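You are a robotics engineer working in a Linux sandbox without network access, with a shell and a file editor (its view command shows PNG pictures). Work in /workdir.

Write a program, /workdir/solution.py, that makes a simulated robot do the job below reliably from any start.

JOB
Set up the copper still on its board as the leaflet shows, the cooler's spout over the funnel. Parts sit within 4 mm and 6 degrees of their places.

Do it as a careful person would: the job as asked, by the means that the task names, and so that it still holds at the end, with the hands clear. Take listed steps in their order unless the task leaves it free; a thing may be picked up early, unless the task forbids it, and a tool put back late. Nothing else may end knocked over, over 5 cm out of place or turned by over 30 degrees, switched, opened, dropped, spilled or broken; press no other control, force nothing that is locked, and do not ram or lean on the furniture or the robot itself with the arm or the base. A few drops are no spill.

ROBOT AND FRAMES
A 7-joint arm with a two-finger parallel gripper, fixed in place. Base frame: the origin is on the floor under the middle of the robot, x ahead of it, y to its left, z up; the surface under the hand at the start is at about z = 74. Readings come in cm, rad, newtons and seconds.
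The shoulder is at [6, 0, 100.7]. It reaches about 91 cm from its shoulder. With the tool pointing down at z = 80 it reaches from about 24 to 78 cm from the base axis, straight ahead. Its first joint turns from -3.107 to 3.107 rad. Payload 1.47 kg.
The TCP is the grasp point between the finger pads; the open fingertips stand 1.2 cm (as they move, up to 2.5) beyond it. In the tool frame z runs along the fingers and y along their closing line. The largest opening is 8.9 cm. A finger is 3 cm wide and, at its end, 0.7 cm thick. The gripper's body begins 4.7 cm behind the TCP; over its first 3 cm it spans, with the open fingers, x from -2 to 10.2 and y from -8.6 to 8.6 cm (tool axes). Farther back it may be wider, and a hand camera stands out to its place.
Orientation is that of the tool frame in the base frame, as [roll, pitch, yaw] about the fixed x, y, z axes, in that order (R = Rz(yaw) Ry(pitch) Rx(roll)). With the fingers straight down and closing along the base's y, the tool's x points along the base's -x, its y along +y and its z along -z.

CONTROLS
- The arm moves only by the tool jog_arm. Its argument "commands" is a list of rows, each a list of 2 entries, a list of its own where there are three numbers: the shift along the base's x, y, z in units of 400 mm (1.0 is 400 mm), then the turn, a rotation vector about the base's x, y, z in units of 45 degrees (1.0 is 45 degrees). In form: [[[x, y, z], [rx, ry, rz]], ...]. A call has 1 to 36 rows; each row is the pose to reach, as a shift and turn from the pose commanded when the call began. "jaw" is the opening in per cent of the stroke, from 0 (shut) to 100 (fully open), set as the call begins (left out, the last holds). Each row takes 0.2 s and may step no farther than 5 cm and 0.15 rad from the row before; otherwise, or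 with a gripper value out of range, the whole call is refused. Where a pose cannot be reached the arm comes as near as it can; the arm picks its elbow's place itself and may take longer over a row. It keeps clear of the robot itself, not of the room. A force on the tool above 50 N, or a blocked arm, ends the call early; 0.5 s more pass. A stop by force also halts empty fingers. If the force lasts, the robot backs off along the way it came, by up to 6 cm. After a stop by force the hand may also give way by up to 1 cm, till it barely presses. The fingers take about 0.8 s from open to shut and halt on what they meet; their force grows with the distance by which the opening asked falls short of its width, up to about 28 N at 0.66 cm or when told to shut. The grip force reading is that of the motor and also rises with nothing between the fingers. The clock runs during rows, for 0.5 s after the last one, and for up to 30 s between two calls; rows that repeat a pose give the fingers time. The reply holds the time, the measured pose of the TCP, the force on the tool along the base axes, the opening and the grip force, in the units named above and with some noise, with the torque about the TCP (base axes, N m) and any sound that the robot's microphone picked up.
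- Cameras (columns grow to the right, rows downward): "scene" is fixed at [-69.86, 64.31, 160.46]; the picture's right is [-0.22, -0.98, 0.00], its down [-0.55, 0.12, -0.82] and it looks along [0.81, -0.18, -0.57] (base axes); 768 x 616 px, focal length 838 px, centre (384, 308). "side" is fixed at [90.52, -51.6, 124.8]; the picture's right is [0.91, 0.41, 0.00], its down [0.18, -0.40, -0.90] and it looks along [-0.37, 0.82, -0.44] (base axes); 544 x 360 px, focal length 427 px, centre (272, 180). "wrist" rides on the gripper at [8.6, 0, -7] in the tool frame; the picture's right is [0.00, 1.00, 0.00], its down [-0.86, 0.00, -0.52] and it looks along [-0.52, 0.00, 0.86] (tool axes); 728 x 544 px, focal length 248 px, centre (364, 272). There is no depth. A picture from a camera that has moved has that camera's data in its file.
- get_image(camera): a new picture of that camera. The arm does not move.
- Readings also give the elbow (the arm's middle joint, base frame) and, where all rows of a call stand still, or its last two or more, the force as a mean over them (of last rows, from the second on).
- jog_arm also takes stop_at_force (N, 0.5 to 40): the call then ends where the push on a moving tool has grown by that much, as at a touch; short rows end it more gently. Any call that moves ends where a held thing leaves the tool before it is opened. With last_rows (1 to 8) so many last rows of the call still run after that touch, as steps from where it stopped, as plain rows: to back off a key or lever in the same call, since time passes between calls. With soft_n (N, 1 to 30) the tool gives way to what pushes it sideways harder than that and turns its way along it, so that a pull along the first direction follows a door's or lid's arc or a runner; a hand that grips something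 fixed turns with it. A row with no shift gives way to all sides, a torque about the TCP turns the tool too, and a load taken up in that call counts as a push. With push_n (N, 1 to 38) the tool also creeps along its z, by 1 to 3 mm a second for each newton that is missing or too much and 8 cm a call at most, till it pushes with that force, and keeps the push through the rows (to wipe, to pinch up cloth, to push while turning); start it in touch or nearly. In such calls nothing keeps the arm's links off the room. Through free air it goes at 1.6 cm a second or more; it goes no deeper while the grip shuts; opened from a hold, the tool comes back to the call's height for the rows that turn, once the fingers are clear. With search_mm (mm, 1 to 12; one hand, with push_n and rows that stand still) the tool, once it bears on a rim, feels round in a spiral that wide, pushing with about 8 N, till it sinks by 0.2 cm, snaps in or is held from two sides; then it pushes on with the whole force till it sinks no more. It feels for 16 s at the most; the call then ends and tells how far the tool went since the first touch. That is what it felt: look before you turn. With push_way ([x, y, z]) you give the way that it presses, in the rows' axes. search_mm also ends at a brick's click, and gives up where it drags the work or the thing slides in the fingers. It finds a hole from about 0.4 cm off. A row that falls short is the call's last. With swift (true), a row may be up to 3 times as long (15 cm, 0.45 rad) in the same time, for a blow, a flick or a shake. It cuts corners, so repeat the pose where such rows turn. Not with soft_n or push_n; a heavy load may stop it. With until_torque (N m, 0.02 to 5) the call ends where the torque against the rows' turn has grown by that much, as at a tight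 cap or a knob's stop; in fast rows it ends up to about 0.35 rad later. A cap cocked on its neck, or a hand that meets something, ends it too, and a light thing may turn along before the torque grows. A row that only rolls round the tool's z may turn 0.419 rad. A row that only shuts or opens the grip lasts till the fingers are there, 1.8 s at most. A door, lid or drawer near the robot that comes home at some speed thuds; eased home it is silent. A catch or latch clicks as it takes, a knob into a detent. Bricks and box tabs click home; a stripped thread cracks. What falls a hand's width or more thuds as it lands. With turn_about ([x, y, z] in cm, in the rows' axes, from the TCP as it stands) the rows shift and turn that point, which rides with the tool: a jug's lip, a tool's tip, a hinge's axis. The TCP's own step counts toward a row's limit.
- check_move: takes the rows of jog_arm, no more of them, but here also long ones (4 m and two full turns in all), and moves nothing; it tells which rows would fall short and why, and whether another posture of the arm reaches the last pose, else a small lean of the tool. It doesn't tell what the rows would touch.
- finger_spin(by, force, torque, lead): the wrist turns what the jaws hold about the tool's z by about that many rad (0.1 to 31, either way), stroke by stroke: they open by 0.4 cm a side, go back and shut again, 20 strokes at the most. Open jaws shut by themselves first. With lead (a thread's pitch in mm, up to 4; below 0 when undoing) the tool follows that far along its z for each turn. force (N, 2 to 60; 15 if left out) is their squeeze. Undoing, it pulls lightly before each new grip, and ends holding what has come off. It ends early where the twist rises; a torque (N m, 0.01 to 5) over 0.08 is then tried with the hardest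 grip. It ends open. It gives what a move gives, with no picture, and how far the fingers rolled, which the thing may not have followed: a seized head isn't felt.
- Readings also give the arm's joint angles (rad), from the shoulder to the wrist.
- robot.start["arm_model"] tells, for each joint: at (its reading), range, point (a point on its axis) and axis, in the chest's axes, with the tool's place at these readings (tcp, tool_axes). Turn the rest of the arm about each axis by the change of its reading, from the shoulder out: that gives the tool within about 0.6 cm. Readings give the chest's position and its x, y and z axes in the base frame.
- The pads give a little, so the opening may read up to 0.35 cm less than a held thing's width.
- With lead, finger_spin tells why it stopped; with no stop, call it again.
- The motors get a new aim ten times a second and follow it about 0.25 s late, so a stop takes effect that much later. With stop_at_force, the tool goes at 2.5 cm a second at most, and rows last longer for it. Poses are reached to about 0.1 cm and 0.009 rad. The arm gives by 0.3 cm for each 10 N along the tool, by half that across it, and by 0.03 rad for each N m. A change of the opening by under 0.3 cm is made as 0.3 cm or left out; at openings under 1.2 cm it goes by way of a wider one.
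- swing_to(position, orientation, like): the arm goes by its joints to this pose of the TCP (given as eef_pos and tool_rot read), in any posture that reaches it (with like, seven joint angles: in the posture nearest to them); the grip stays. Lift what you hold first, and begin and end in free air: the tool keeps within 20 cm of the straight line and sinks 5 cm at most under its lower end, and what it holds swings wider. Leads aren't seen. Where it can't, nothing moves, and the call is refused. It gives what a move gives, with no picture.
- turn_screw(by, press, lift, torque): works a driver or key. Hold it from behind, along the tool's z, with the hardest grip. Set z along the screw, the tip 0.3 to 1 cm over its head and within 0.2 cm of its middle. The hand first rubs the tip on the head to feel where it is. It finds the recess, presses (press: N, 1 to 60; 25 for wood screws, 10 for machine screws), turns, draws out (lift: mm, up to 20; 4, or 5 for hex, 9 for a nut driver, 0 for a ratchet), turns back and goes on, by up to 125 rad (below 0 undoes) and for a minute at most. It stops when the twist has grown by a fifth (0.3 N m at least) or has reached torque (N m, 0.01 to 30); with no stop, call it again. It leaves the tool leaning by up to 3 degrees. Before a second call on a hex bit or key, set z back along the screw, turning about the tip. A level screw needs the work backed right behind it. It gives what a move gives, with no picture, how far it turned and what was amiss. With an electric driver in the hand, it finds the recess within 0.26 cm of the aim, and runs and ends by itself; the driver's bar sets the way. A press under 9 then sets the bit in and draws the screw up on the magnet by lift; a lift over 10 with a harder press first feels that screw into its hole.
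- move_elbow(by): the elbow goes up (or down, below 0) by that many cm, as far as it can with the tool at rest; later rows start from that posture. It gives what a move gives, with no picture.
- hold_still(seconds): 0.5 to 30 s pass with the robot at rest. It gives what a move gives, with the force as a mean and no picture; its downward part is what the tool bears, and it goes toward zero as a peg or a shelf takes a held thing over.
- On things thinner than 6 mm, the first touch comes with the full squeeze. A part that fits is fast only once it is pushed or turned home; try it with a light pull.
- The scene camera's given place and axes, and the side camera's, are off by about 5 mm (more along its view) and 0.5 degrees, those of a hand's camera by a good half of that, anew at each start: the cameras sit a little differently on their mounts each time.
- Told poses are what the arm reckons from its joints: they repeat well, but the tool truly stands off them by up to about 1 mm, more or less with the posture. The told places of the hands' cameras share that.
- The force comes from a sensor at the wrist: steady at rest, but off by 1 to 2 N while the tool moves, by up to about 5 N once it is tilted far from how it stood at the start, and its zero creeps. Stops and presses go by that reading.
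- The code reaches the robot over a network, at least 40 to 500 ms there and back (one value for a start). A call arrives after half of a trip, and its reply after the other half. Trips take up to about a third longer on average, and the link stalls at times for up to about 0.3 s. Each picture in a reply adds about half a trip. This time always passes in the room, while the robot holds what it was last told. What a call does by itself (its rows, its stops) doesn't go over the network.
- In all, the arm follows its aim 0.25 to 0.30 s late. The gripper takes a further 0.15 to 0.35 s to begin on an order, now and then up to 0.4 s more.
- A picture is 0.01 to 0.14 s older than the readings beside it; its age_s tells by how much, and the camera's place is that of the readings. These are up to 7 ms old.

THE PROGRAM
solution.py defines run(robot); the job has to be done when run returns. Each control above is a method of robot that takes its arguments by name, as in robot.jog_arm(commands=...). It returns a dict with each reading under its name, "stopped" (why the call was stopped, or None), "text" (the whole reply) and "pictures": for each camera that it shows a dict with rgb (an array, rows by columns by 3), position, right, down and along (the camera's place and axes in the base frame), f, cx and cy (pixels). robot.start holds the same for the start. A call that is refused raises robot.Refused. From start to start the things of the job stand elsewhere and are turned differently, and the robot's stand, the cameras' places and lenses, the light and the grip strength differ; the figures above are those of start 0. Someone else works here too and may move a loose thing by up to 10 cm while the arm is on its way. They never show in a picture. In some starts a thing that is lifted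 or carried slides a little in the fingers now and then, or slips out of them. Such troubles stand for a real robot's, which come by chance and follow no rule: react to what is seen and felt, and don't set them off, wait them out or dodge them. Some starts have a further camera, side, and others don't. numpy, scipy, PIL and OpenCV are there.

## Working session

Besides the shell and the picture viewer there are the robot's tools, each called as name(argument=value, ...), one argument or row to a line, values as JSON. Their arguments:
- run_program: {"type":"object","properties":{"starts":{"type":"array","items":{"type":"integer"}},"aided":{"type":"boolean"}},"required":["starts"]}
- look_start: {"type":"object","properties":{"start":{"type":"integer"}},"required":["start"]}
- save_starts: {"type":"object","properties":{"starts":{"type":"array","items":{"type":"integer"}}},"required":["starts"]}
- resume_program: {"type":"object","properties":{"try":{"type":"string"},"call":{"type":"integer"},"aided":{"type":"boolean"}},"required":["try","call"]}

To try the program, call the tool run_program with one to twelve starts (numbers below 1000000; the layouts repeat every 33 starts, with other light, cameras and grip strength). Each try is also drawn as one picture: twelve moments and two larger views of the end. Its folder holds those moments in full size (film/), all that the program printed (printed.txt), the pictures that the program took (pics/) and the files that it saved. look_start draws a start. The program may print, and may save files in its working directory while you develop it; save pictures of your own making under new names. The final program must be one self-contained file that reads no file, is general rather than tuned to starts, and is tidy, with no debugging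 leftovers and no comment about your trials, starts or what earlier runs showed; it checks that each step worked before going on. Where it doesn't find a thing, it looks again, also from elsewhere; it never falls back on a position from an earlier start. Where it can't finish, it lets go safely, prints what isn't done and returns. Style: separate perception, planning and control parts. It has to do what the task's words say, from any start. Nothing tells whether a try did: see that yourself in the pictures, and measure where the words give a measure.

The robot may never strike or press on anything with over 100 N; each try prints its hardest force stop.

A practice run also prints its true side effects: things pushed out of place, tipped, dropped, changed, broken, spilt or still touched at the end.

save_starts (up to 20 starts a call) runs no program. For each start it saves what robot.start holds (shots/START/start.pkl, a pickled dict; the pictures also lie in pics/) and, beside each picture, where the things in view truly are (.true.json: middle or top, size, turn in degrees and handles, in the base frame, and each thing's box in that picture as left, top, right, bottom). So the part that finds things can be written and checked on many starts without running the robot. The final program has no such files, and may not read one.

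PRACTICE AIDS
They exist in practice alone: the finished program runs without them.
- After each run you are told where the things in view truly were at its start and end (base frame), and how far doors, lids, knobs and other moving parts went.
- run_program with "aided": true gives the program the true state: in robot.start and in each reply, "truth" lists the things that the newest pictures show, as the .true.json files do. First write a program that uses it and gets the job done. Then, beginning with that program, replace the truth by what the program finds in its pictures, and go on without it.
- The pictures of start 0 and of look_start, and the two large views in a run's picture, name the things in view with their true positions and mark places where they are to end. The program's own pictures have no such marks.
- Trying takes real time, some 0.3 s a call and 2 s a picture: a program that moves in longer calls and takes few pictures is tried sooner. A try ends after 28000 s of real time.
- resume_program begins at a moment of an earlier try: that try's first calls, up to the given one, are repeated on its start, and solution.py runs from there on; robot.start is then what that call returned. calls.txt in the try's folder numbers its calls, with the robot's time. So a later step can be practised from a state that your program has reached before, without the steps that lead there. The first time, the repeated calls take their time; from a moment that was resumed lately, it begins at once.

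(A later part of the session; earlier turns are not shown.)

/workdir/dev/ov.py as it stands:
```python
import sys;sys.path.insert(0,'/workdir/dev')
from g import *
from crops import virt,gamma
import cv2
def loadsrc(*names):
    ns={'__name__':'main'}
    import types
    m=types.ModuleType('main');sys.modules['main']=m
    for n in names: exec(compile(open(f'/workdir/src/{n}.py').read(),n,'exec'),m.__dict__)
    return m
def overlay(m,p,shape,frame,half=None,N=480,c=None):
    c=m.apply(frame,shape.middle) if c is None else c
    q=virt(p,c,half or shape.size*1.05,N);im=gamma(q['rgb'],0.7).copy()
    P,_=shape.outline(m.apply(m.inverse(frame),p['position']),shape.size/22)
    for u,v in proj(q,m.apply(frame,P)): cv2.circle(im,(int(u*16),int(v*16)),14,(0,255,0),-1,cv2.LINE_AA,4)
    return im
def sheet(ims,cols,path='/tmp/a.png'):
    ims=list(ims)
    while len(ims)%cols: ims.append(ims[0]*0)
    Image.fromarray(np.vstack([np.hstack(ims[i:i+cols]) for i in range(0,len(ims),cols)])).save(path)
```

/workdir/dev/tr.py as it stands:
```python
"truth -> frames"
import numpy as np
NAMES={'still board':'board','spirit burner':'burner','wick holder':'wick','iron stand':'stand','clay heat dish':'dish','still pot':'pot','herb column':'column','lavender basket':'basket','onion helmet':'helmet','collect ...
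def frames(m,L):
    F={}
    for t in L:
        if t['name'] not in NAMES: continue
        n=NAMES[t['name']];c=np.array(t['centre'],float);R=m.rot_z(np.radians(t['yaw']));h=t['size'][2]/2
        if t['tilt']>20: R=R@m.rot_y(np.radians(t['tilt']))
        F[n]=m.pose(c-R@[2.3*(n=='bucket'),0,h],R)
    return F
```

```bash
cd /workdir/dev; cat tplan.py; cat t16.py; cat tview.py; cat hooks.py; cat droptest.py; cat extra.py cfg.py; cat ../build.sh
```

```text
import sys,time;sys.path.insert(0,'/workdir/dev')
from ov import *
from tr import frames
np.set_printoptions(suppress=True,linewidth=200,precision=2)
m=loadsrc('a_head','b_shapes','c_hand','d_see','e_find','f_plan')
import os;ONLY=os.environ.get("ONLY")
for s in map(int,sys.argv[1:]):
    F=frames(m,truth(s).values());F['cradle']=F['pipe'].copy()
    for n in F:
        if m.lean_of(F[n])>0.1: F[n]=m.pose([*F[n][:2,3],74])
    pts=np.array([f[:3,3] for f in F.values()]);bench=m.outline_of((pts[:,None]+m.circle(6,0,8)).reshape(-1,3))
    b=F['board'];az=m.heading(b[:3,3]-m.SHOULDER);tool=m.from_polar([az,48,106,0,0,-.5]);q=m.usual_joints(tool[None])[0][0]
    out=[];T0=time.time()
    def do(tr):
        global tool,q
        F[tr.step.part]=tr.goal;tool=m.backed_off(tr.place,7);q=m.usual_joints(tool[None])[0][0]
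        th=np.degrees(np.arccos(-tr.grasp[2,2]))*(1 if tr.grasp[2,0]>-1e-6 else -1)
        if abs(th)>1 or tr.step.spot is not None: out.append('%s%s:%d'%(tr.step.part[:4],'-ASIDE' if tr.step.spot is not None else '',round(th)))
    for st in m.STEPS[::-1] if not ONLY else []:
        tr=m.plan_early(st,F,bench,tool,q) if st.part in F else None
        if tr: do(tr)
    out.append('(%d)'%(time.time()-T0))
    for st in m.STEPS:
        if ONLY and st.part not in ONLY: F[st.part]=b@m.pose(st.place);continue
        if st.part not in F: out.append(st.part+':absent');F[st.part]=b@m.pose(st.place);continue
        for _ in range(4):
            tr=m.plan_next(st,F,bench,tool,q)
            if tr is None: out.append(st.part+':FAIL');F[st.part]=b@m.pose(st.place);break
            do(tr)
            if tr.step.part==st.part and tr.step.spot is None: break
    print(s,round(time.time()-T0),' '.join(out),flush=True)
from t14 import *
run=sys.argv[1];p=load(run,8);W0=p['things'];rng=np.random.default_rng(int(sys.argv[2]))
for st in m.STEPS:
    if len(sys.argv)>3 and st.part not in sys.argv[3:]: continue
    W=m.built_before(st,W0);sh=m.SHAPES[st.part]
    for rest in m.rests_of(st.part):
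        for _ in range(300):
            a=rng.uniform();c=W0[st.part][:3,3]*(1-a*.5)+W0['board'][:3,3]*a*.5+np.r_[rng.normal(0,5,2),0];c[2]=74
            g=m.pose(rotation=m.rot_z(rng.uniform(0,7)))@rest;g=m.shifted(g,c-m.apply(g,sh.middle)*[1,1,0]);pts=m.apply(g,sh.skin(.6)[0])
            if m.gaps(m.without(W,st.part),pts+[0,0,.01],3)[pts[:,2]>74.8].min()>.3 and not m.over('board',W,pts).any(): break
        else: print(st.part,'no place');continue
        W2={**W,st.part:g};chain(W2,st,p['bench'],*m.poised_over(st.part,W2),'%s lean %d r%d:'%(st.part,np.degrees(m.lean_of(g)),np.linalg.norm(c[:2]-m.SHOULDER[:2])))
"survey views with the mast: what is reached"
import sys,time,pickle;sys.path.insert(0,'/workdir/dev')
from ov import *
from tr import frames
np.set_printoptions(suppress=True,linewidth=220,precision=2)
m=loadsrc('a_head','b_shapes','c_hand','d_see','e_find','f_plan')
for s in range(33):
    F=frames(m,truth(s).values());st=pickle.load(open('/workdir/shots/%d/start.pkl'%s,'rb'));q=np.array(st['joint angles']);az=m.heading(F['board'][:3,3]-m.SHOULDER)
    t0=m.forward(q[None])[0][0];p0=m.to_polar(t0);o='%d az %.2f start %s gap %.1f'%(s,az,p0[:3],m.arm_gap({},q[None])[0])
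    tool=m.from_polar([p0[0],50,107,0,0,-.4]);q=m.usual_joints(tool[None])[0][0];o+=' first %.1f |'%m.arm_gap({},q[None])[0];t=time.time()
    for v in m.survey_views(az,1 if p0[0]<az else -1):
        legs=m.plan_view({},v,tool,q,8.8)
        if legs is None: o+=' NONE';continue
        q=m.joints_along(np.vstack([l.sampled() for l in legs]),q)[-1];tool=legs[-1].end;d=m.to_polar(tool)-v;o+=' %d/%d(%.1f)'%(round(d[1]),round(d[2]),q[2])
        if abs(q[2])>.35: q=([q]+m.plan_straightening({},tool,q,8.8))[-1]
    print(o,'%.0fs'%(time.time()-t),flush=True)


# ---- dev hooks ----
import sys,os,pickle,time
sys.path.insert(0,'/workdir/dev')
import tr as _tr
np.set_printoptions(suppress=True,linewidth=200,precision=2)
class _M: pass
_m=_M();_m.rot_z,_m.rot_y,_m.pose=rot_z,rot_y,pose
D=_M();D.truth={};D.raw={};D.n=0;D.calls=0;D.t0=time.time();D.job=None;D.log=open('log.txt','w',buffering=1);D.depth=0
def _p(*a): print(*a,file=D.log)
_print=print
def print(*a,**k):
    if 'file' not in k: _print('!!',*a,'[call %d pic %d]'%(D.calls,D.n),file=D.log);_print(*a,'[call %d pic %d]'%(D.calls,D.n))
    else: _print(*a,**k)
def _truth(L):
    if L:
        D.truth.update(_tr.frames(_m,L));D.raw.update({_tr.NAMES.get(t['name'],t['name']):t for t in L})
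def _err(name,frame):
    if name not in D.raw or frame is None: return ''
    t=D.raw[name];c=apply(frame,[2.3*(name=='bucket'),0,t['size'][2]/2])
    return 'err %s lean %.1f/%s'%(c-t['centre'],np.degrees(lean_of(frame)),t['tilt'])+(' dyaw %.1f'%np.degrees(wrap(yaw_of(frame)-np.radians(t['yaw']),np.pi/2 if name=='stand' else 2*np.pi)) if has_yaw(name) else '')
class _Robot:
    def __init__(s,r): s.r=r;s.start=r.start;s.Refused=r.Refused;_truth(r.start.get('truth'));pickle.dump(r.start,open('start.pkl','wb'))
    def __getattr__(s,k):
        f=getattr(s.r,k)
        def g(**kw):
            D.calls+=1
            o=f(**kw);_truth(o.get('truth'))
            if k=='get_image':
                a=D.job.arm;p=dict(o['pictures'][kw['camera']]);p.update(nominal=D.job.watch.mount.nominal,tcp=a.tool[:3,3],R=a.tool[:3,:3],q=a.joints,opening=a.opening,truth=o.get('truth'),things=dict(D.job.watch.things),mount=D.job.watch.mount.error.copy(),call=D.calls,bench=D.job.watch.bench,field=D.job.watch.field,transfer=None if D.job.mover.transfer is None else (D.job.mover.transfer.step.part,D.job.mover.grasp))
                p['rgb']=cv2.imencode('.png',p['rgb'])[1]
                pickle.dump(p,open('p%03d.pkl'%D.n,'wb'));_p(' [pic %d call %d %ds]'%(D.n,D.calls,time.time()-D.t0));D.n+=1
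            elif o['stopped'] or k!='jog_arm' or 'short' in o['text'] or 'jaw' in kw or 'stop_at_force' in kw or 'heard' in o['text'] or 'sound' in o['text']:
                _p('  call',D.calls,k,{a:round(b,1) for a,b in kw.items() if a in('jaw','stop_at_force')},'->',np.array(o['eef_pos']),'F',np.array(o['force']),'open',o['opening'],o['grasp_force'],(o['stopped'] or '')[:60],*(['q',np.array(o['joint angles'])] if 'stop_at_force' not in kw else []),*[l for l in o['text'].split('\n') if 'sound' in l or 'heard' in l or 'short' in l])
            return o
        return g
def _wrapfit(name):
    f=getattr(Watch,name)
    def g(s,what,*a,**k):
        n=getattr(what,'part',what);before=s.things.get(n);t=time.time();r=f(s,what,*a,**k)
        if name=='in_hand': before=s.things[n]
        if name=='at_seat': before=a[0]
        if r is None or (name=='check' and r.score>.5): return r
        mv='' if before is None or r.frame is None else 'moved %s %.1fdeg'%(r.frame[:3,3]-before[:3,3],np.degrees(separation(r.frame,before)[1]))
        _p('  %s %s sc %.2f sup %.2f n %d'%(name,n,r.score,r.support,r.count),mv,_err(n,r.frame),*(('at',r.frame[:3,3],'%.0fs'%(time.time()-t)) if name=='_sight' and r.frame is not None else ()));return r
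    setattr(Watch,name,g)
for _n in('follow','in_hand','settle','at_seat','check','_sight'): _wrapfit(_n)
_fa=Watch.find_all
def _fa2(s,*a):
    _fa(s,*a);_p('mount',s.mount.error[:3],np.degrees(s.mount.error[3:]),'missing',s.missing)
Watch.find_all=_fa2
_mv=Mover.move
def _mv2(s,r):
    st=r.step;_p('== %s%s call %d %ds'%(st.part,' ASIDE' if st.spot is not None else '',D.calls,time.time()-D.t0),'tilt %.0f'%np.degrees(np.arccos(-r.grasp[2,2])),to_polar(r.pick),to_polar(r.place),'q3 %.1f'%s.arm.joints[2])
    if st.spot is not None: print('aside',st.part)
    _mv(s,r)
Mover.move=_mv2
_fd=Mover._feel_down
def _fd2(s,pl):
    r=_fd(s,pl);_p('  touch short %.2f'%r,(s.arm.tool-pl)[:3,3])
    if r>=SEATED: print('jam',s.transfer.step.part,'%.2f'%r)
    return r
Mover._feel_down=_fd2
_cp=Lookout.check_placed
def _cp2(s,step,seat):
    _cp(s,step,seat);n=step.part
    _p('  PLACED',n,'misfit %.2f'%misfit(step,s.watch.things),apply(inverse(s.watch.things['board']),s.watch.things[n][:3,3])-step.place,*(('TRUE',apply(inverse(D.truth['board']),D.truth[n][:3,3])-step.place,D.raw[n]['tilt']) if n in D.truth and 'board' in D.truth else ()))
    if misfit(step,s.watch.things)>1: print('misfit',n,'%.2f'%misfit(step,s.watch.things))
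Lookout.check_placed=_cp2
def run(robot):
    D.job=Job(_Robot(robot));D.job.run();print('real %ds'%(time.time()-D.t0))
_lost=set();_miss=Watch.missing.fget
Watch.missing=property(lambda s:[n for n in _miss(s) if n not in _lost])
other_views=lambda b:[]
def run(robot):
    D.job=j=Job(_Robot(robot));a,w,mv,lk=j.arm,j.watch,j.mover,j.lookout;rng=np.random.default_rng()
    lk.survey();no=int(os.getcwd().split('start')[-1])
    for n in ORDER[no%len(ORDER)]:
        step=STEP_OF[n];t0=time.time()
        try:
            if n not in w.things: continue
            if a.twisted: lk.untwist()
            tr=plan_transfer(replace(step,spot=w.things['board']@pose(step.place)),w.things,a.tool,a.joints)
            if tr is None or not mv._approach(tr): print(n,'skipped');continue
            mv._take(tr)
            way=plan_route(mv.others,a.tool,shifted(tr.place,tr.step.rise*UP),a.joints,a.opening,load_points(n,tr.grasp))
            T=[leg.at(x) for leg in way[0] for x in eased(leg.count(3.2,.11))];k=max(2,min(int(rng.integers(3,11)),len(T)-4))
            if k>2: a.jog(T[:k-2])
            a.jog(T[k-2:k+3],min(a.opening+1.2,8.8));a.set_opening(0);z=(T[k]@inverse(tr.grasp))[2,3]-74
        except Setback as e: print(n,'setback',e);z=-1
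        D.raw.pop(n,None);trouble=a.tool[:3,3];res=[]
        for _ in range(5):
            try:
                if trouble is not None:
                    mv.empty_hand();p0=D.n;lk.search(trouble);trouble=None
                    t=D.raw.get(n,{});res.append('[pics %d-%d true %s tilt %s; %s]'%(p0,D.n-1,t.get('centre'),t.get('tilt'),_err(n,w.things[n]) if n in w.things else 'NOT FOUND'))
                if n not in w.things: _lost.add(n);break
                if lean_of(w.things[n])<.1: break
                if a.twisted: lk.untwist()
                tr=None
                for spot in free_spots(n,w.things,w.bench,w.things[n][:3,3])[:1]: tr=plan_progress(step.aside(spot),w.things,w.bench,a.tool,a.joints)
                if tr is None: res.append('NO PLAN');break
                mv.move(tr);res.append('moved: '+_err(n,w.things[n]))
            except Setback as e:
                res.append('setback %s'%e);trouble=a.tool[:3,3] if e.place is None else e.place
        print('DROP',n,'h%.0f'%z,*res,'%ds'%(time.time()-t0))
# STOP_AFTER / DROPS (start-independent list of (part, height)) test hooks
_ns=Job._next_step
if 'STOP_AFTER' in globals():
    Job._next_step=lambda j:(lambda s:s if s and STEPS.index(s)<=STEPS.index(STEP_OF[STOP_AFTER]) else None)(_ns(j));Job._inspect=lambda j:None
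if 'DROPS' in globals():
    _dl=Mover._deliver;_rng=np.random.default_rng();_todo=None
    def _dl2(s):
        global _todo
        if _todo is None: _todo=list(DROPS[int(os.getcwd().split('start')[-1])%len(DROPS)])
        tr=s.transfer;n=tr.step.part
        if n in _todo and tr.step.spot is None:
            _todo.remove(n);a=s.arm
            way=plan_route(s.others,a.tool,shifted(tr.place,tr.step.rise*UP),a.joints,a.opening,load_points(n,tr.grasp))
            T=[leg.at(x) for leg in way[0] for x in eased(leg.count(3.2,.11))];k=min(int(_rng.integers(4,10)),len(T)-3)
            a.jog(T[:k-2]);a.jog(T[k-2:k+2],min(a.opening+1.2,8.8));a.set_opening(0)
            print('DROP',n,'from',(T[k]@inverse(tr.grasp))[:3,3]);raise Setback('test drop')
        _dl(s)
    Mover._deliver=_dl2
ORDER=[('thermometer','funnel','wick','basket','helmet','flask','burner','column','coil','pipe'),('funnel','thermometer','coil','pot','dish','bucket','pedestal','stand','basket','pipe')]
#!/bin/bash
# usage: build.sh [extra dev files...]
cd /workdir; cat src/[a-z]_*.py "$@" > solution.py; python3 -m py_compile solution.py && rm -rf __pycache__
```

```bash
cd /workdir/dev; (OMP_NUM_THREADS=1 python3 tplan.py $(seq 0 16) > /tmp/tp_a.txt 2>&1 &) ; OMP_NUM_THREADS=1 timeout 560 python3 tplan.py $(seq 17 32) > /tmp/tp_b.txt 2>&1; cut -c1-220 /tmp/tp_a.txt | tail -40; cut -c1-220 /tmp/tp_b.txt | tail -40
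```

```text
0 28 (5) stan:30 dish:27 bask:10 helm:10 pede:10 buck:5 pipe:10 ther:10
1 20 (2) wick:10 stan:3 dish:27 bask:10 pede:30 buck:5 pipe:18
2 20 (2) stan:10 dish:27 bask:10 flas:10 funn:10 pede:38 buck:5 coil:10 pipe:31 ther:10
3 24 (7) stan:3 dish:27 bask:10 helm:10 flas:10 funn:10 pede:52 buck:5 coil:20 pipe:42 ther:10
4 29 (4) burn:20 wick:10 stan:10 dish:27 pot:20 colu:20 bask:38 helm:38 funn:10 pede:38 buck:5 coil:20 pipe:47 ther:30
5 21 (4) stan:3 dish:27 bask:10 pede:10 buck:5
6 19 (1) stan:3 dish:27 bask:10 pede:10 buck:5 pipe:15
7 20 (2) stan:3 dish:27 bask:20 pede:30 buck:5 pipe:18
8 23 (6) stan:3 dish:27 bask:10 buck:5
9 22 (3) stan:3 dish:27 colu:10 bask:10 helm:10 flas:10 funn:10 pede:45 buck:5 coil:10 pipe:25 ther:20
10 22 (2) stan:3 dish:27 bask:20 pede:30 buck:5 pipe:18
11 25 (3) stan:10 dish:27 bask:10 flas:10 funn:10 pede:38 buck:5 coil:10 pipe:31 ther:10
12 25 (4) wick:10 stan:20 dish:27 pot:10 colu:10 bask:10 helm:10 flas:10 funn:10 pede:45 buck:5 coil:20 pipe:31 ther:20
13 18 (1) stan:3 dish:27 bask:20 pede:20 buck:5 pipe:15
14 19 (2) stan:3 dish:27 bask:20 pede:20 buck:5 coil:10 pipe:18 ther:10
17 33 (3) stan:3 dish:27 bask:20 funn:-10 pede:10 buck:5 coil:30 pipe:10
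18 30 (8) stan:3 dish:27 bask:10 pede:20 buck:5 coil:20 pipe:46
19 17 (2) stan:3 dish:27 bask:10 pede:30 buck:5 pipe:15
20 16 (1) stan:3 dish:27 bask:10 pede:30 buck:5 coil:10 pipe:15 ther:10
21 16 (1) stan:3 dish:27 pede:10 buck:5
22 21 (4) burn:10 stan:20 dish:27 bask:10 helm:10 pede:20 buck:5 coil:10 pipe:18 ther:10
23 19 (2) stan:3 dish:27 bask:10 flas:10 funn:-10 buck:5 pipe:-10
24 16 (1) stan:3 dish:27 bask:20 pede:10 buck:5 coil:10
25 25 (6) stan:3 dish:27 bask:20 pede:30 buck:5 pipe:18
26 21 (2) stan:3 dish:27 bask:20 pede:45 buck:5 pipe:31
27 19 (3) stan:3 dish:27 bask:20 pede:10 buck:5 pipe:10
28 23 (2) stan:3 dish:27 bask:10 flas:30 buck:5 pipe:15
29 20 (2) stan:3 dish:27 bask:10 pede:38 buck:5 pipe:18
30 24 (4) stan:3 dish:27 pot:10 colu:10 bask:10 helm:20 pede:30 buck:5 coil:45 pipe:30 ther:20
31 17 (1) stan:3 dish:27 bask:10 pede:30 buck:5 pipe:18 ther:10
32 31 pede-ASIDE:52 (7) burn:10 wick:-10 stan:3 dish:27 pot:20 colu:20 bask:20 helm:38 buck:5 pipe:61 ther:30
```

```bash
cd /workdir/dev; cat /tmp/tp_a.txt | tail -2; cat t14.py; cat show.py; grep -n "" ../runs/023_start168/log.txt | sed -n '/== helmet/,$p' | cut -c1-200 | head -70
```

```text
14 19 (2) stan:3 dish:27 bask:20 pede:20 buck:5 coil:10 pipe:18 ther:10
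15 17 (1) stan:3 dish:27 bask:10 buck:5 pipe:15
from t13 import *
def chain(W,st,bench,tool,q,tag=''):
    W=dict(W);out=[];T0=time.time()
    for _ in range(6):
        t=time.time();tr=m.plan_next(st,W,bench,tool,q)
        if tr is None: out.append('FAIL(%ds)'%(time.time()-t));break
        sl=lambda T:round(np.degrees(np.arccos(-T[2,2])))
        out.append('%s%s->lean%d hand %d/%d (%ds)'%(tr.step.part,'' if tr.step.spot is None else '-aside',np.degrees(m.lean_of(tr.goal)),sl(tr.pick),sl(tr.place),time.time()-t))
        W[tr.step.part]=tr.goal;tool,q=m.poised_over(tr.step.part,W)
        if tr.step.part==st.part and tr.step.spot is None: break
    print(tag,' | '.join(out),flush=True)
if __name__=='__main__':
  for run in ('018_start100','018_start111'):
    p=load(run,10);chain(p['things'],m.STEP_OF['wick'],p['bench'],m.pose(p['tcp'],p['R']),p['q'],run)
"usage: show.py RUN pic[:name[:half]] ...  (name -> zoom + overlay of believed pose)"
import sys;sys.path.insert(0,'/workdir/dev')
from ov import *
import tr
m=loadsrc('a_head','b_shapes','c_hand','d_see','e_find')
def load(run,k):
    run=run if '/' in run else glob.glob(f'/workdir/runs/{run}*')[0]
    p=pickle.load(open(f'{run}/p{k:03d}.pkl','rb'));p['rgb']=cv2.imdecode(p['rgb'],1);return p
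def picture(p,err=None):
    mt=m.Mount(p['nominal'] if 'nominal' in p else m.inverse(m.pose(p['tcp'],p['R']))@m.camera_pose(p));mt.error=p['mount'] if err is None else err
    return m.Picture(p,mt,m.pose(p['tcp'],p['R']) if p['rgb'].shape[0]==544 else None,p['opening'])
def zoom(P,name,fr,half=None,N=420,others=()):
    sh=m.SHAPES[name];c=m.apply(fr,sh.middle);uv=P.project(c[None])[0]
    h=(half or sh.size*1.15)*P.focal/((c-P.eye)@P.frame[:3,2]);s=N/2/h
    A=np.array([[s,0,N/2-s*uv[0]],[0,s,N/2-s*uv[1]]])
    im=gamma(cv2.warpAffine(P.rgb,A,(N,N),flags=cv2.INTER_CUBIC),.7).copy()
    pts,nr=m.visible_edges(P,sh,fr,others);off,st=m.match_edges(P,pts,nr,2)
    for (u,v),o,t in zip(P.project(pts)@A[:,:2].T+A[:,2],off,st): cv2.circle(im,(int(u*16),int(v*16)),17,(0,255,0) if t>.3 and abs(o)<1 else (255,0,255),-1,cv2.LINE_AA,4)
    return im
if __name__=='__main__':
    ims=[]
    for a in sys.argv[2:]:
        a=a.split(':');p=load(sys.argv[1],int(a[0]));P=picture(p)
        if len(a)==1: im=np.zeros((420,420,3),np.uint8);im[:314]=gamma(cv2.resize(P.rgb,(420,314),interpolation=cv2.INTER_AREA),.8)
        else:
            n=a[1].rstrip('!')
            if a[1].endswith('!'): fr=m.shifted(tr.frames(m,p['truth'])[n],[0,0,0])
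            else:
                try: fr=load(sys.argv[1],int(a[0])+1)['things'][n]
                except FileNotFoundError: fr=p['things'][n]
            im=zoom(P,n,fr,float(a[2]) if len(a)>2 else None)
        cv2.putText(im,':'.join(a),(4,412),0,.5,(255,255,0));ims.append(im)
    sheet(ims,min(4,len(ims)))
159:== helmet call 100 515s tilt 10 [ 0.1  59.87 82.56 -0.1  -0.   -0.17] [  0.6   63.1  104.16  -0.02   0.    -0.17] q3 0.3
160:  call 101 jog_arm {'jaw': 52.9} -> [64.3   5.88 89.42] F [ 0.2 -0.7  0.3] open 4.68 0.0  q [ 0.05  0.34  0.06  1.87 -0.05  0.76  0.14]
161: [pic 30 call 102 519s]
162:  follow helmet sc 1.06 sup 0.86 n 106 moved [-0.08 -0.02 -0.  ] 0.0deg err [-0.07  0.   -0.  ] lean 0.0/0
163:  call 103 jog_arm {'stop_at_force': 4.0} -> [65.51  5.93 82.57] F [-0.1 -0.8  0.2] open 4.68 0.0 
164:  call 104 jog_arm {'jaw': 0.0} -> [65.53  5.93 82.58] F [ 0.  -1.1  0.4] open 2.27 25.3  q [ 0.06  0.48  0.05  1.87 -0.07  0.62  0.15]
165:  call 106 jog_arm {} -> [58.89 18.37 99.76] F [-0.2 -0.4  0.2] open 0.0 21.4 stopped in row 12: the held thing left the tool; the command q [ 0.18  0.15  0.18  1.82 -0.05  0.99  0.1 ]
166:!! Setback: the arm did not get through (stopped in row 12: the held thing left the tool; the commanded pose is now the measured one). [call 106 pic 31]
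167: [pic 31 call 109 534s]
168: [pic 32 call 111 539s]
169: [pic 33 call 113 544s]
170:  at_seat helmet sc 0.11 sup 0.10 n 5 moved [ 0.03 -0.03 -0.  ] 0.0deg err [ 2.14 13.1  22.19] lean 0.0/125
171:  _sight helmet sc 0.87 sup 0.72 n 195  err [ 0.01  0.03 -0.11] lean 125.6/125 at [57.36 20.19 79.15] 10s
172: [pic 34 call 115 568s]
173: [pic 35 call 117 571s]
174:  call 118 swing_to {} -> [57.97 23.81 92.51] F [ 0.1 -0.4  0. ] open 0.0 21.0  q [ 0.08  0.39  0.26  1.69  0.28  1.09 -1.74]
175:  call 119 swing_to {} -> [57.95 23.82 92.38] F [-0.1 -0.6  0.4] open 0.0 21.6  q [ 0.29  0.39  0.02  1.69  0.39  1.11 -1.8 ]
176: [pic 36 call 121 579s]
177:  at_seat helmet sc 0.33 sup 0.25 n 12 moved [-0.35 -0.25 -0.  ] 0.0deg err [ 1.77 12.88 22.19] lean 0.0/125
178:  _sight helmet sc 0.81 sup 0.66 n 220  err [ 0.01  0.04 -0.13] lean 125.4/125 at [57.37 20.2  79.12] 0s
179:  call 122 swing_to {} -> [57.97 23.72 95.52] F [ 0.2 -0.6  0.9] open 0.0 21.0  q [ 0.68  0.36 -0.14  1.64 -0.33  1.18  1.74]
180:  call 124 swing_to {} -> [ 44.2   17.41 120.  ] F [-0.5 -0.5  0. ] open 0.0 21.0  q [ 0.44 -0.37 -0.01  1.84 -0.    1.38 -0.  ]
181:!! Setback: the helmet cannot be reached. [call 124 pic 37]
182: [pic 37 call 126 593s]
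183: [pic 38 call 128 596s]
184: [pic 39 call 130 602s]
185:  at_seat helmet sc 0.20 sup 0.25 n 32 moved [ 0.04 -0.04 -0.  ] 0.0deg err [ 2.15 13.09 22.19] lean 0.0/125
186:  _sight helmet sc 0.88 sup 0.72 n 201  err [-0.01  0.1  -0.14] lean 125.0/125 at [57.37 20.25 79.08] 1s
187: [pic 40 call 132 611s]
188: [pic 41 call 134 615s]
189: [pic 42 call 136 621s]
190:  at_seat helmet sc 0.21 sup 0.15 n 10 moved [-0.02 -0.02 -0.  ] 0.0deg err [ 2.1  13.11 22.19] lean 0.0/125
191:  _sight helmet sc 0.88 sup 0.73 n 215  err [-0.02  0.06 -0.15] lean 125.0/125 at [57.37 20.22 79.07] 1s
192:  call 138 swing_to {} -> [ 44.14  17.55 120.02] F [-0.2 -0.7  1. ] open 0.0 21.5  q [ 0.43 -0.37  0.    1.83  0.    1.38  0.  ]
193:!! Setback: the helmet cannot be reached. [call 138 pic 43]
194: [pic 43 call 140 635s]
195: [pic 44 call 142 639s]
196: [pic 45 call 144 644s]
197:  at_seat helmet sc 0.21 sup 0.25 n 32 moved [ 0.01 -0.    0.  ] 0.0deg err [ 2.13 13.13 22.19] lean 0.0/125
198:  _sight helmet sc 0.88 sup 0.73 n 200  err [ 0.02  0.06 -0.14] lean 125.3/125 at [57.4  20.23 79.1 ] 0s
199: [pic 46 call 146 652s]
200: [pic 47 call 148 656s]
201: [pic 48 call 150 662s]
202:  at_seat helmet sc 0.39 sup 0.30 n 30 moved [-0.59 -0.29  0.  ] 0.0deg err [ 1.52 12.84 22.19] lean 0.0/125
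203:  _sight helmet sc 0.84 sup 0.69 n 218  err [ 0.    0.06 -0.13] lean 125.6/125 at [57.36 20.22 79.12] 1s
204:  call 152 swing_to {} -> [ 44.25  17.48 119.96] F [ 0.6 -0.6  0.6] open 0.0 21.0  q [ 0.43 -0.37 -0.    1.84  0.    1.38 -0.01]
205:!! Setback: the helmet cannot be reached. [call 152 pic 49]
206: [pic 49 call 154 677s]
207: [pic 50 call 156 680s]
208: [pic 51 call 158 685s]
209:  at_seat helmet sc 0.27 sup 0.31 n 35 moved [ 0.04 -0.03  0.  ] 0.0deg err [ 2.15 13.1  22.19] lean 0.0/125
210:  _sight helmet sc 0.90 sup 0.75 n 207  err [-0.02  0.09 -0.15] lean 125.3/125 at [57.37 20.26 79.09] 1s
211: [pic 52 call 160 695s]
212: [pic 53 call 162 698s]
213: [pic 54 call 164 703s]
214:  at_seat helmet sc 0.34 sup 0.25 n 28 moved [-0.57 -0.28 -0.  ] 0.0deg err [ 1.55 12.85 22.19] lean 0.0/125
215:  _sight helmet sc 0.83 sup 0.68 n 220  err [ 0.    0.07 -0.15] lean 125.6/125 at [57.41 20.26 79.11] 1s
216:!! Stopped: the helmet cannot be put in its place. [call 165 pic 55]
217:!! Not done: helmet, flask, funnel, pedestal, bucket, coil, pipe, thermometer. [call 165 pic 55]
218:!! real 709s [call 165 pic 55]
```

```bash
cd /workdir/dev; cat t13.py; OMP_NUM_THREADS=1 python3 show.py 023_start168 31 32 33 34 35 36 36:helmet 33:helmet
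```

```text
import sys,time;sys.path.insert(0,'/workdir/dev')
from ov import *
np.set_printoptions(suppress=True,linewidth=200,precision=2)
m=loadsrc('a_head','b_shapes','c_hand','d_see','e_find','f_plan')
def load(run,k):
    return pickle.load(open(glob.glob(f'/workdir/runs/{run}*')[0]+f'/p{k:03d}.pkl','rb'))
if __name__=='__main__':
  for run in ('018_start100','018_start111'):
    p=load(run,10);W=p['things'];st=m.STEP_OF['wick'];f=W['wick']
    print(run,'axis',f[:3,2],'polar',m.heading(f[:3,3]-m.SHOULDER),np.linalg.norm(f[:2,3]-m.SHOULDER[:2]),{n:round(float(m.SHAPES[n].distance(m.apply(m.inverse(g),m.apply(f,m.SHAPES['wick'].skin(.3)[0]))).min()),1) for n,g in W.items() if np.linalg.norm(g[:2,3]-f[:2,3])<16})
    for oth in (m.without(W,'wick'),m.without(W,'wick','column'),{k:W[k] for k in ('board','burner')}):
      out=[]
      for c,rot in m.attitudes(st.grip):
        g,hc=m.grasps_at(st,rot);tilt=round(np.degrees(np.arctan2(rot[0,2],-rot[2,2])))
        if not len(g): out.append('%d:-'%tilt);continue
        turns=m.poses(np.zeros((24,3)),[m.rot_z(a) for a in 2*np.pi*np.arange(24)/24]);r=[]
        for fr,h in ((f,3),(m.seat_of(st,W),st.rise)):
            tools=fr@turns@g[:,None];pc=m.posture_costs(oth,tools[0],h,2.2);cc=m.crowding_costs(oth,tools,st.grip)
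            r.append('%d/%d'%(np.isfinite(pc).sum(),np.isfinite(cc+pc).sum()))
        out.append('%d:%s'%(tilt,','.join(r)))
      print(len(oth),*out)Traceback (most recent call last):
  File "/workdir/dev/show.py", line 29, in <module>
    try: fr=load(sys.argv[1],int(a[0])+1)['things'][n]
            ~~~~~~~~~~~~~~~~~~~~~~~~~~~~~~~~~~~~~~~^^^
KeyError: 'helmet'
```

View /tmp/a.png

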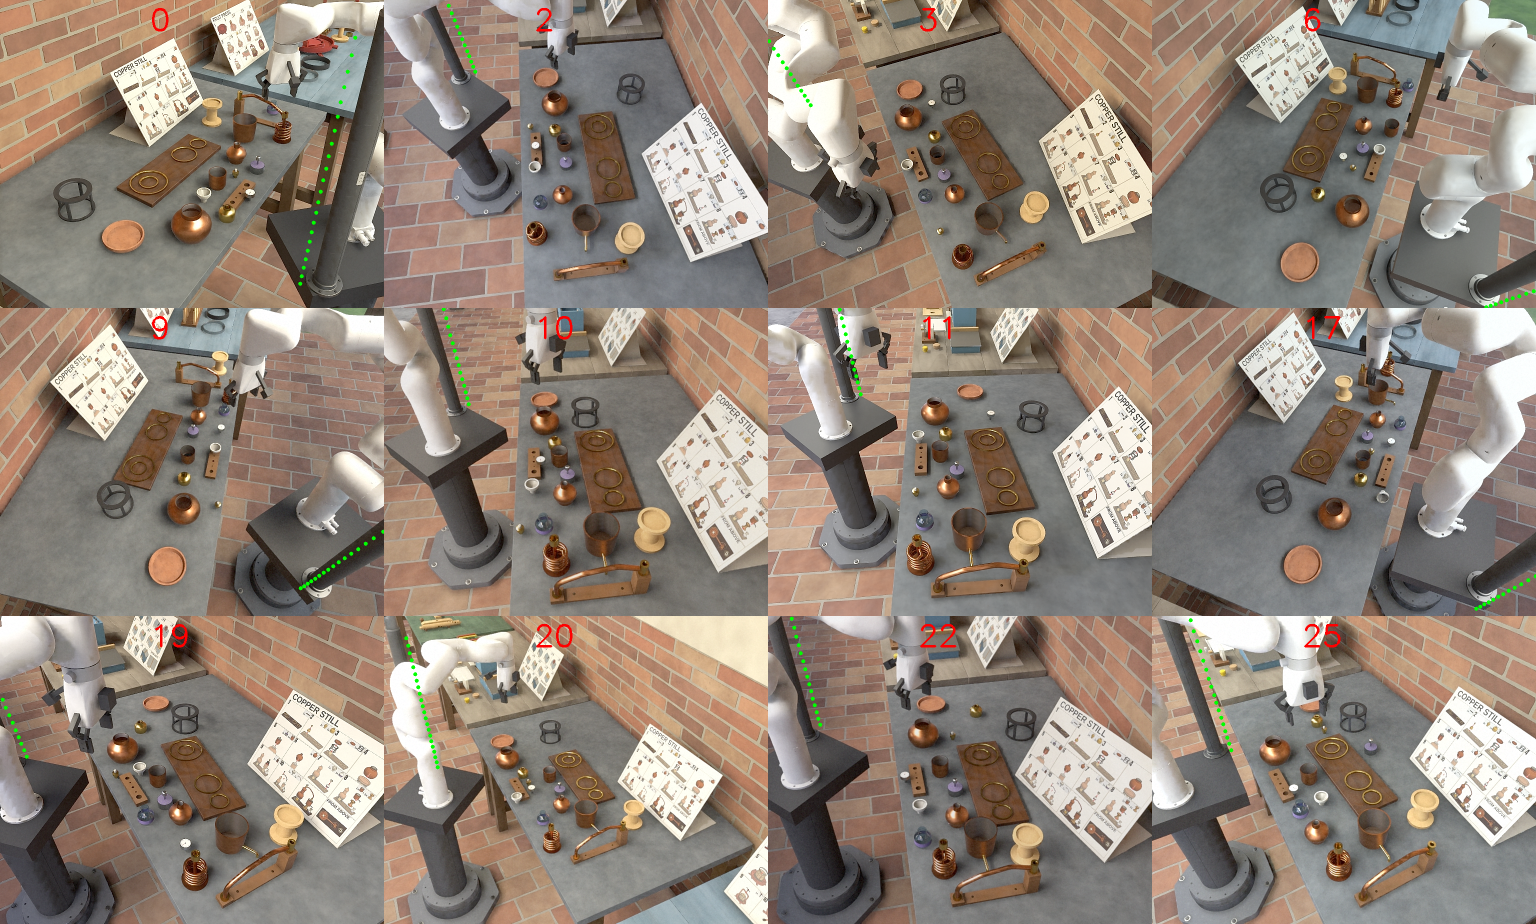

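```bash
cd /workdir/dev; OMP_NUM_THREADS=1 python3 show.py 023_start168 31 32 33 34 35 36 35:helmet 33:helmet:9
```

```text
(no output)
```

View /tmp/a.png

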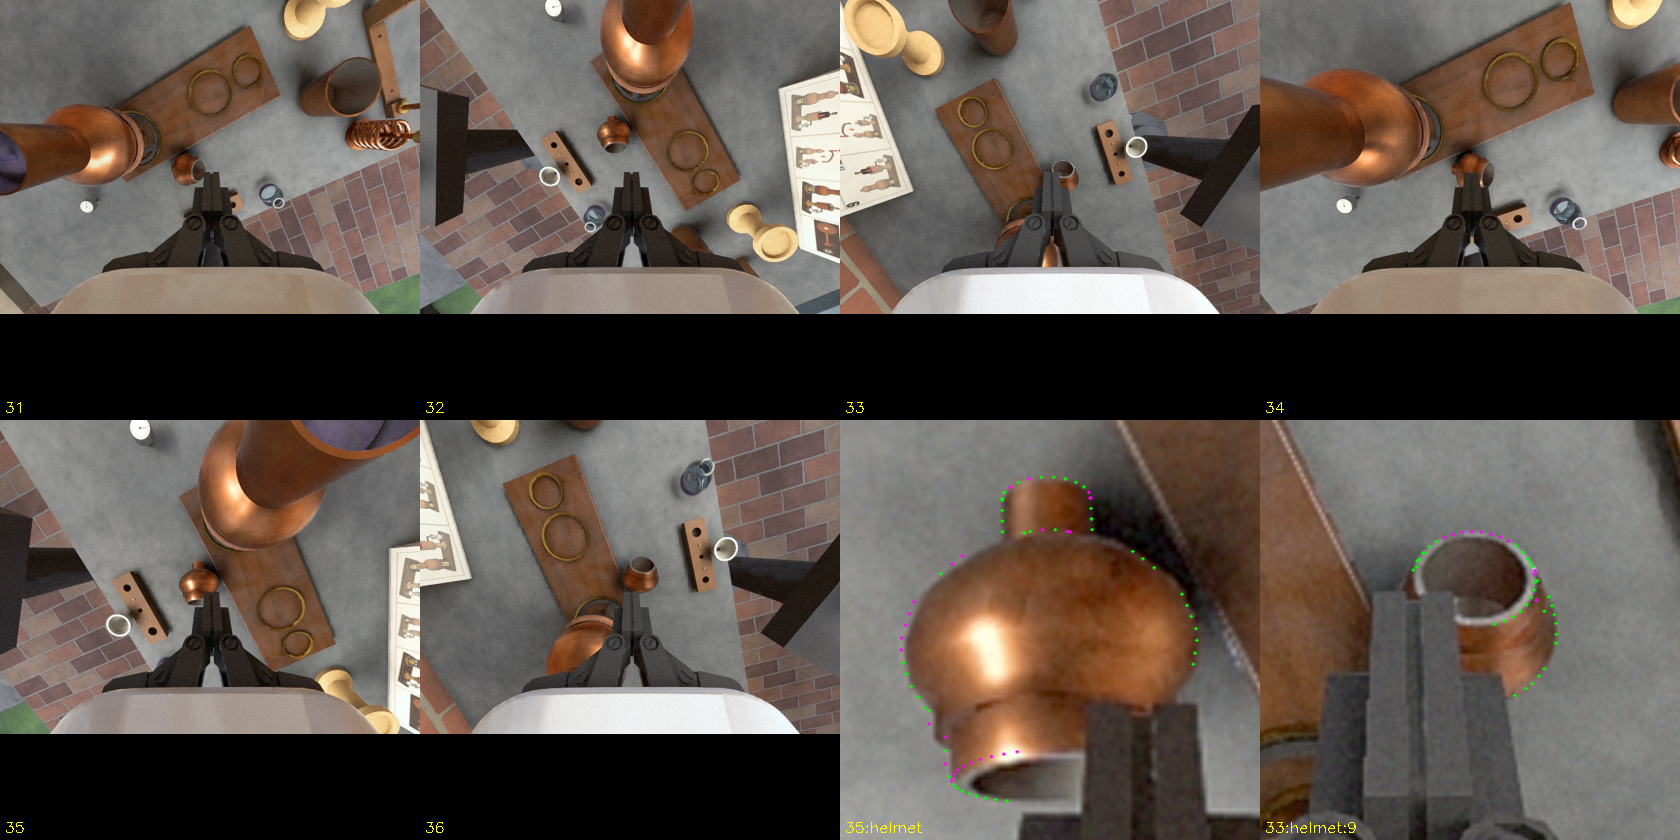

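```bash
cd /workdir/runs; for f in */log.txt; do awk -v f=$f '/^== /{last=$2" "$3} /left the tool|has slipped/ && /^!!/{print f, last; n=1} n&&/_sight/{print "     ",$0; n++; if(n>2)n=0}' $f; done | cut -c1-190; grep -h "DROP" */printed.txt | cut -c1-330 | head -70
```

```text
014_start0/log.txt stand call
        _sight stand sc 0.00 sup 0.00 n 0  
        _sight stand sc 0.00 sup 0.00 n 0  
016_start7/log.txt column call
016_start7/log.txt column call
016_start7/log.txt column call
        _sight helmet sc 0.52 sup 0.25 n 103  err [11.87 10.41  0.85] lean 124.2/0 at [ 53.86 -17.51  80.63] 9s
        _sight column sc 0.99 sup 0.78 n 239  err [ 0.06  0.05 -0.  ] lean 0.0/0 at [ 42.36 -20.65  74.  ] 1s
017_start17/log.txt stand call
        _sight stand sc 0.89 sup 0.81 n 1100  err [-0.    0.09 -0.04] lean 0.0/0 dyaw 0.1 at [60.4  22.49 73.96] 6s
        _sight pipe sc 0.46 sup 0.28 n 278  err [11.56 50.14 -3.36] lean 92.1/0 dyaw 95.4 at [ 59.38 -10.33  76.96] 20s
018_start116/log.txt pipe call
        _sight pipe sc 0.96 sup 0.78 n 601  err [ 0.02  0.01 -0.02] lean 0.0/0 dyaw -0.1 at [ 42.32 -60.99  74.43] 2s
021_start150/log.txt basket call
        _sight basket sc 1.00 sup 0.79 n 298  err [ 0.14  0.24 -0.  ] lean 0.0/0 at [ 33.34 -62.76  74.  ] 0s
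        _sight helmet sc 1.07 sup 0.88 n 219  err [-0.01  0.07  0.  ] lean 0.0/0 at [ 33.49 -51.63  74.  ] 1s
021_start169/log.txt dish call
        _sight dish sc 1.14 sup 0.91 n 583  err [-0.07 -0.11 -0.02] lean 0.0/0 at [26.03 54.49 73.98] 0s
023_start168/log.txt helmet call
        _sight helmet sc 0.87 sup 0.72 n 195  err [ 0.01  0.03 -0.11] lean 125.6/125 at [57.36 20.19 79.15] 10s
        _sight helmet sc 0.81 sup 0.66 n 220  err [ 0.01  0.04 -0.13] lean 125.4/125 at [57.37 20.2  79.12] 0s
023_start177/log.txt burner call
        _sight burner sc 0.57 sup 0.51 n 199  err [-1.67 -0.76 -0.85] lean 140.9/71 at [56.48 46.45 79.38] 32s
        _sight burner sc 0.48 sup 0.42 n 226  err [-1.52 -0.72 -0.96] lean 141.0/71 at [56.55 46.58 79.28] 40s
023_start177/log.txt pipe call
        _sight pipe sc 0.87 sup 0.65 n 488  err [-0.16  0.12  0.07] lean 90.6/96 dyaw 0.3 at [ 97.05 -12.89  75.22] 4s
        _sight pipe sc 0.90 sup 0.68 n 477  err [-0.1  -0.    0.05] lean 96.0/96 dyaw 0.2 at [ 97.07 -12.99  75.75] 4s
023_start202/log.txt helmet call
        _sight helmet sc 0.82 sup 0.66 n 181  err [ 0.18  0.05 -0.  ] lean 119.6/124 at [62.39 11.85 78.82] 9s
        _sight helmet sc 0.80 sup 0.64 n 211  err [ 0.1   0.06 -0.05] lean 121.2/124 at [62.39 11.94 78.86] 4s
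DROP thermometer h16 [pics 9-14 true [47.8, -8.4, 75.7] tilt 180; err [-2.3   1.39 -0.09] lean 88.2/180] NO PLAN 143s [call 39 pic 15]
DROP funnel h-1 [pics 16-21 true [36.5, -15.2, 75.9] tilt 0; err [-0.1   0.04  0.  ] lean 0.0/0] 67s [call 53 pic 22]
DROP wick h9 [pics 23-28 true [34.1, -31.3, 75.1] tilt 90; err [-0.04  0.08 -0.01] lean 89.5/90] moved: err [-0.    0.12  0.02] lean 70.0/71 moved: err [-0.03  0.04  0.05] lean 0.0/0 224s [call 102 pic 38]
DROP basket h21 [pics 39-49 true [56.5, -33.1, 78.1] tilt 90; NOT FOUND] 187s [call 133 pic 50]
DROP helmet h18 [pics 51-56 true [55.8, -13.8, 78.7] tilt 125; err [ 0.02  0.02 -0.09] lean 122.8/125] moved: err [-0.06  0.09  0.05] lean 66.3/67 moved: err [-0.11  0.04  0.  ] lean 0.0/0 166s [call 176 pic 63]
DROP flask h9 [pics 64-74 true [-646.7, 934.4, -6002.1] tilt 140; NOT FOUND] 268s [call 209 pic 75]
DROP burner h9 [pics 76-78 true [41.7, -11.4, 76.1] tilt 0; err [ 0.    0.07 -0.  ] lean 0.0/0] 63s [call 224 pic 79]
DROP column h17 [pics 80-85 true [45.8, -14.8, 76.9] tilt 90; err [-0.07  0.06  0.  ] lean 89.9/90] moved: err [-0.02  0.05  0.  ] lean 0.0/0 143s [call 258 pic 89]
DROP coil h8 [pics 90-92 true [27.5, -52.9, 79.8] tilt 0; err [-0.03  0.13 -0.  ] lean 0.0/0] 54s [call 275 pic 93]
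DROP pipe h9 [pics 94-99 true [43.6, -76.2, 75.1] tilt 96; err [-0.08  0.16  0.07] lean 93.5/96 dyaw 0.2] NO PLAN 67s [call 296 pic 100]
DROP funnel h9 [pics 9-14 true [62.8, -3.1, 75.4] tilt 66; err [-0.02  0.02  0.07] lean 66.1/66] moved: err [-0.07 -0.    0.01] lean 0.0/0 145s [call 50 pic 18]
DROP thermometer h12 [pics 19-24 true [43.5, 22.0, 75.7] tilt 180; err [-0.05 -0.07  0.08] lean 180.0/180] NO PLAN 90s [call 71 pic 25]
DROP coil h12 [pics 26-39 true [78.2, -45.7, 5.8] tilt 0; NOT FOUND] 235s [call 110 pic 40]
DROP pot h10 [pics 41-43 true [38.4, 32.0, 78.2] tilt 0; err [-0.02 -0.02 -0.01] lean 0.0/0] 47s [call 125 pic 44]
DROP dish h6 [pics 45-47 true [26.5, 50.3, 75.0] tilt 0; err [ 0.    0.02 -0.02] lean 0.0/0] 37s [call 141 pic 48]
DROP bucket h9 [pics 49-54 true [75.0, 9.0, 78.9] tilt 13; err [ 8.61  0.89 10.07] lean 24.6/13 dyaw -7.8] NO PLAN 186s [call 162 pic 55]
DROP stand h5 [pics 56-58 true [41.8, 57.1, 77.9] tilt 0; err [ 0.03 -0.02 -0.01] lean 0.0/0 dyaw -0.1] 73s [call 177 pic 59]
DROP basket h8 [pics 60-65 true [57.9, 14.4, 77.0] tilt 0; err [-0.08 -0.06 -0.  ] lean 0.0/0] 164s [call 198 pic 66]
```

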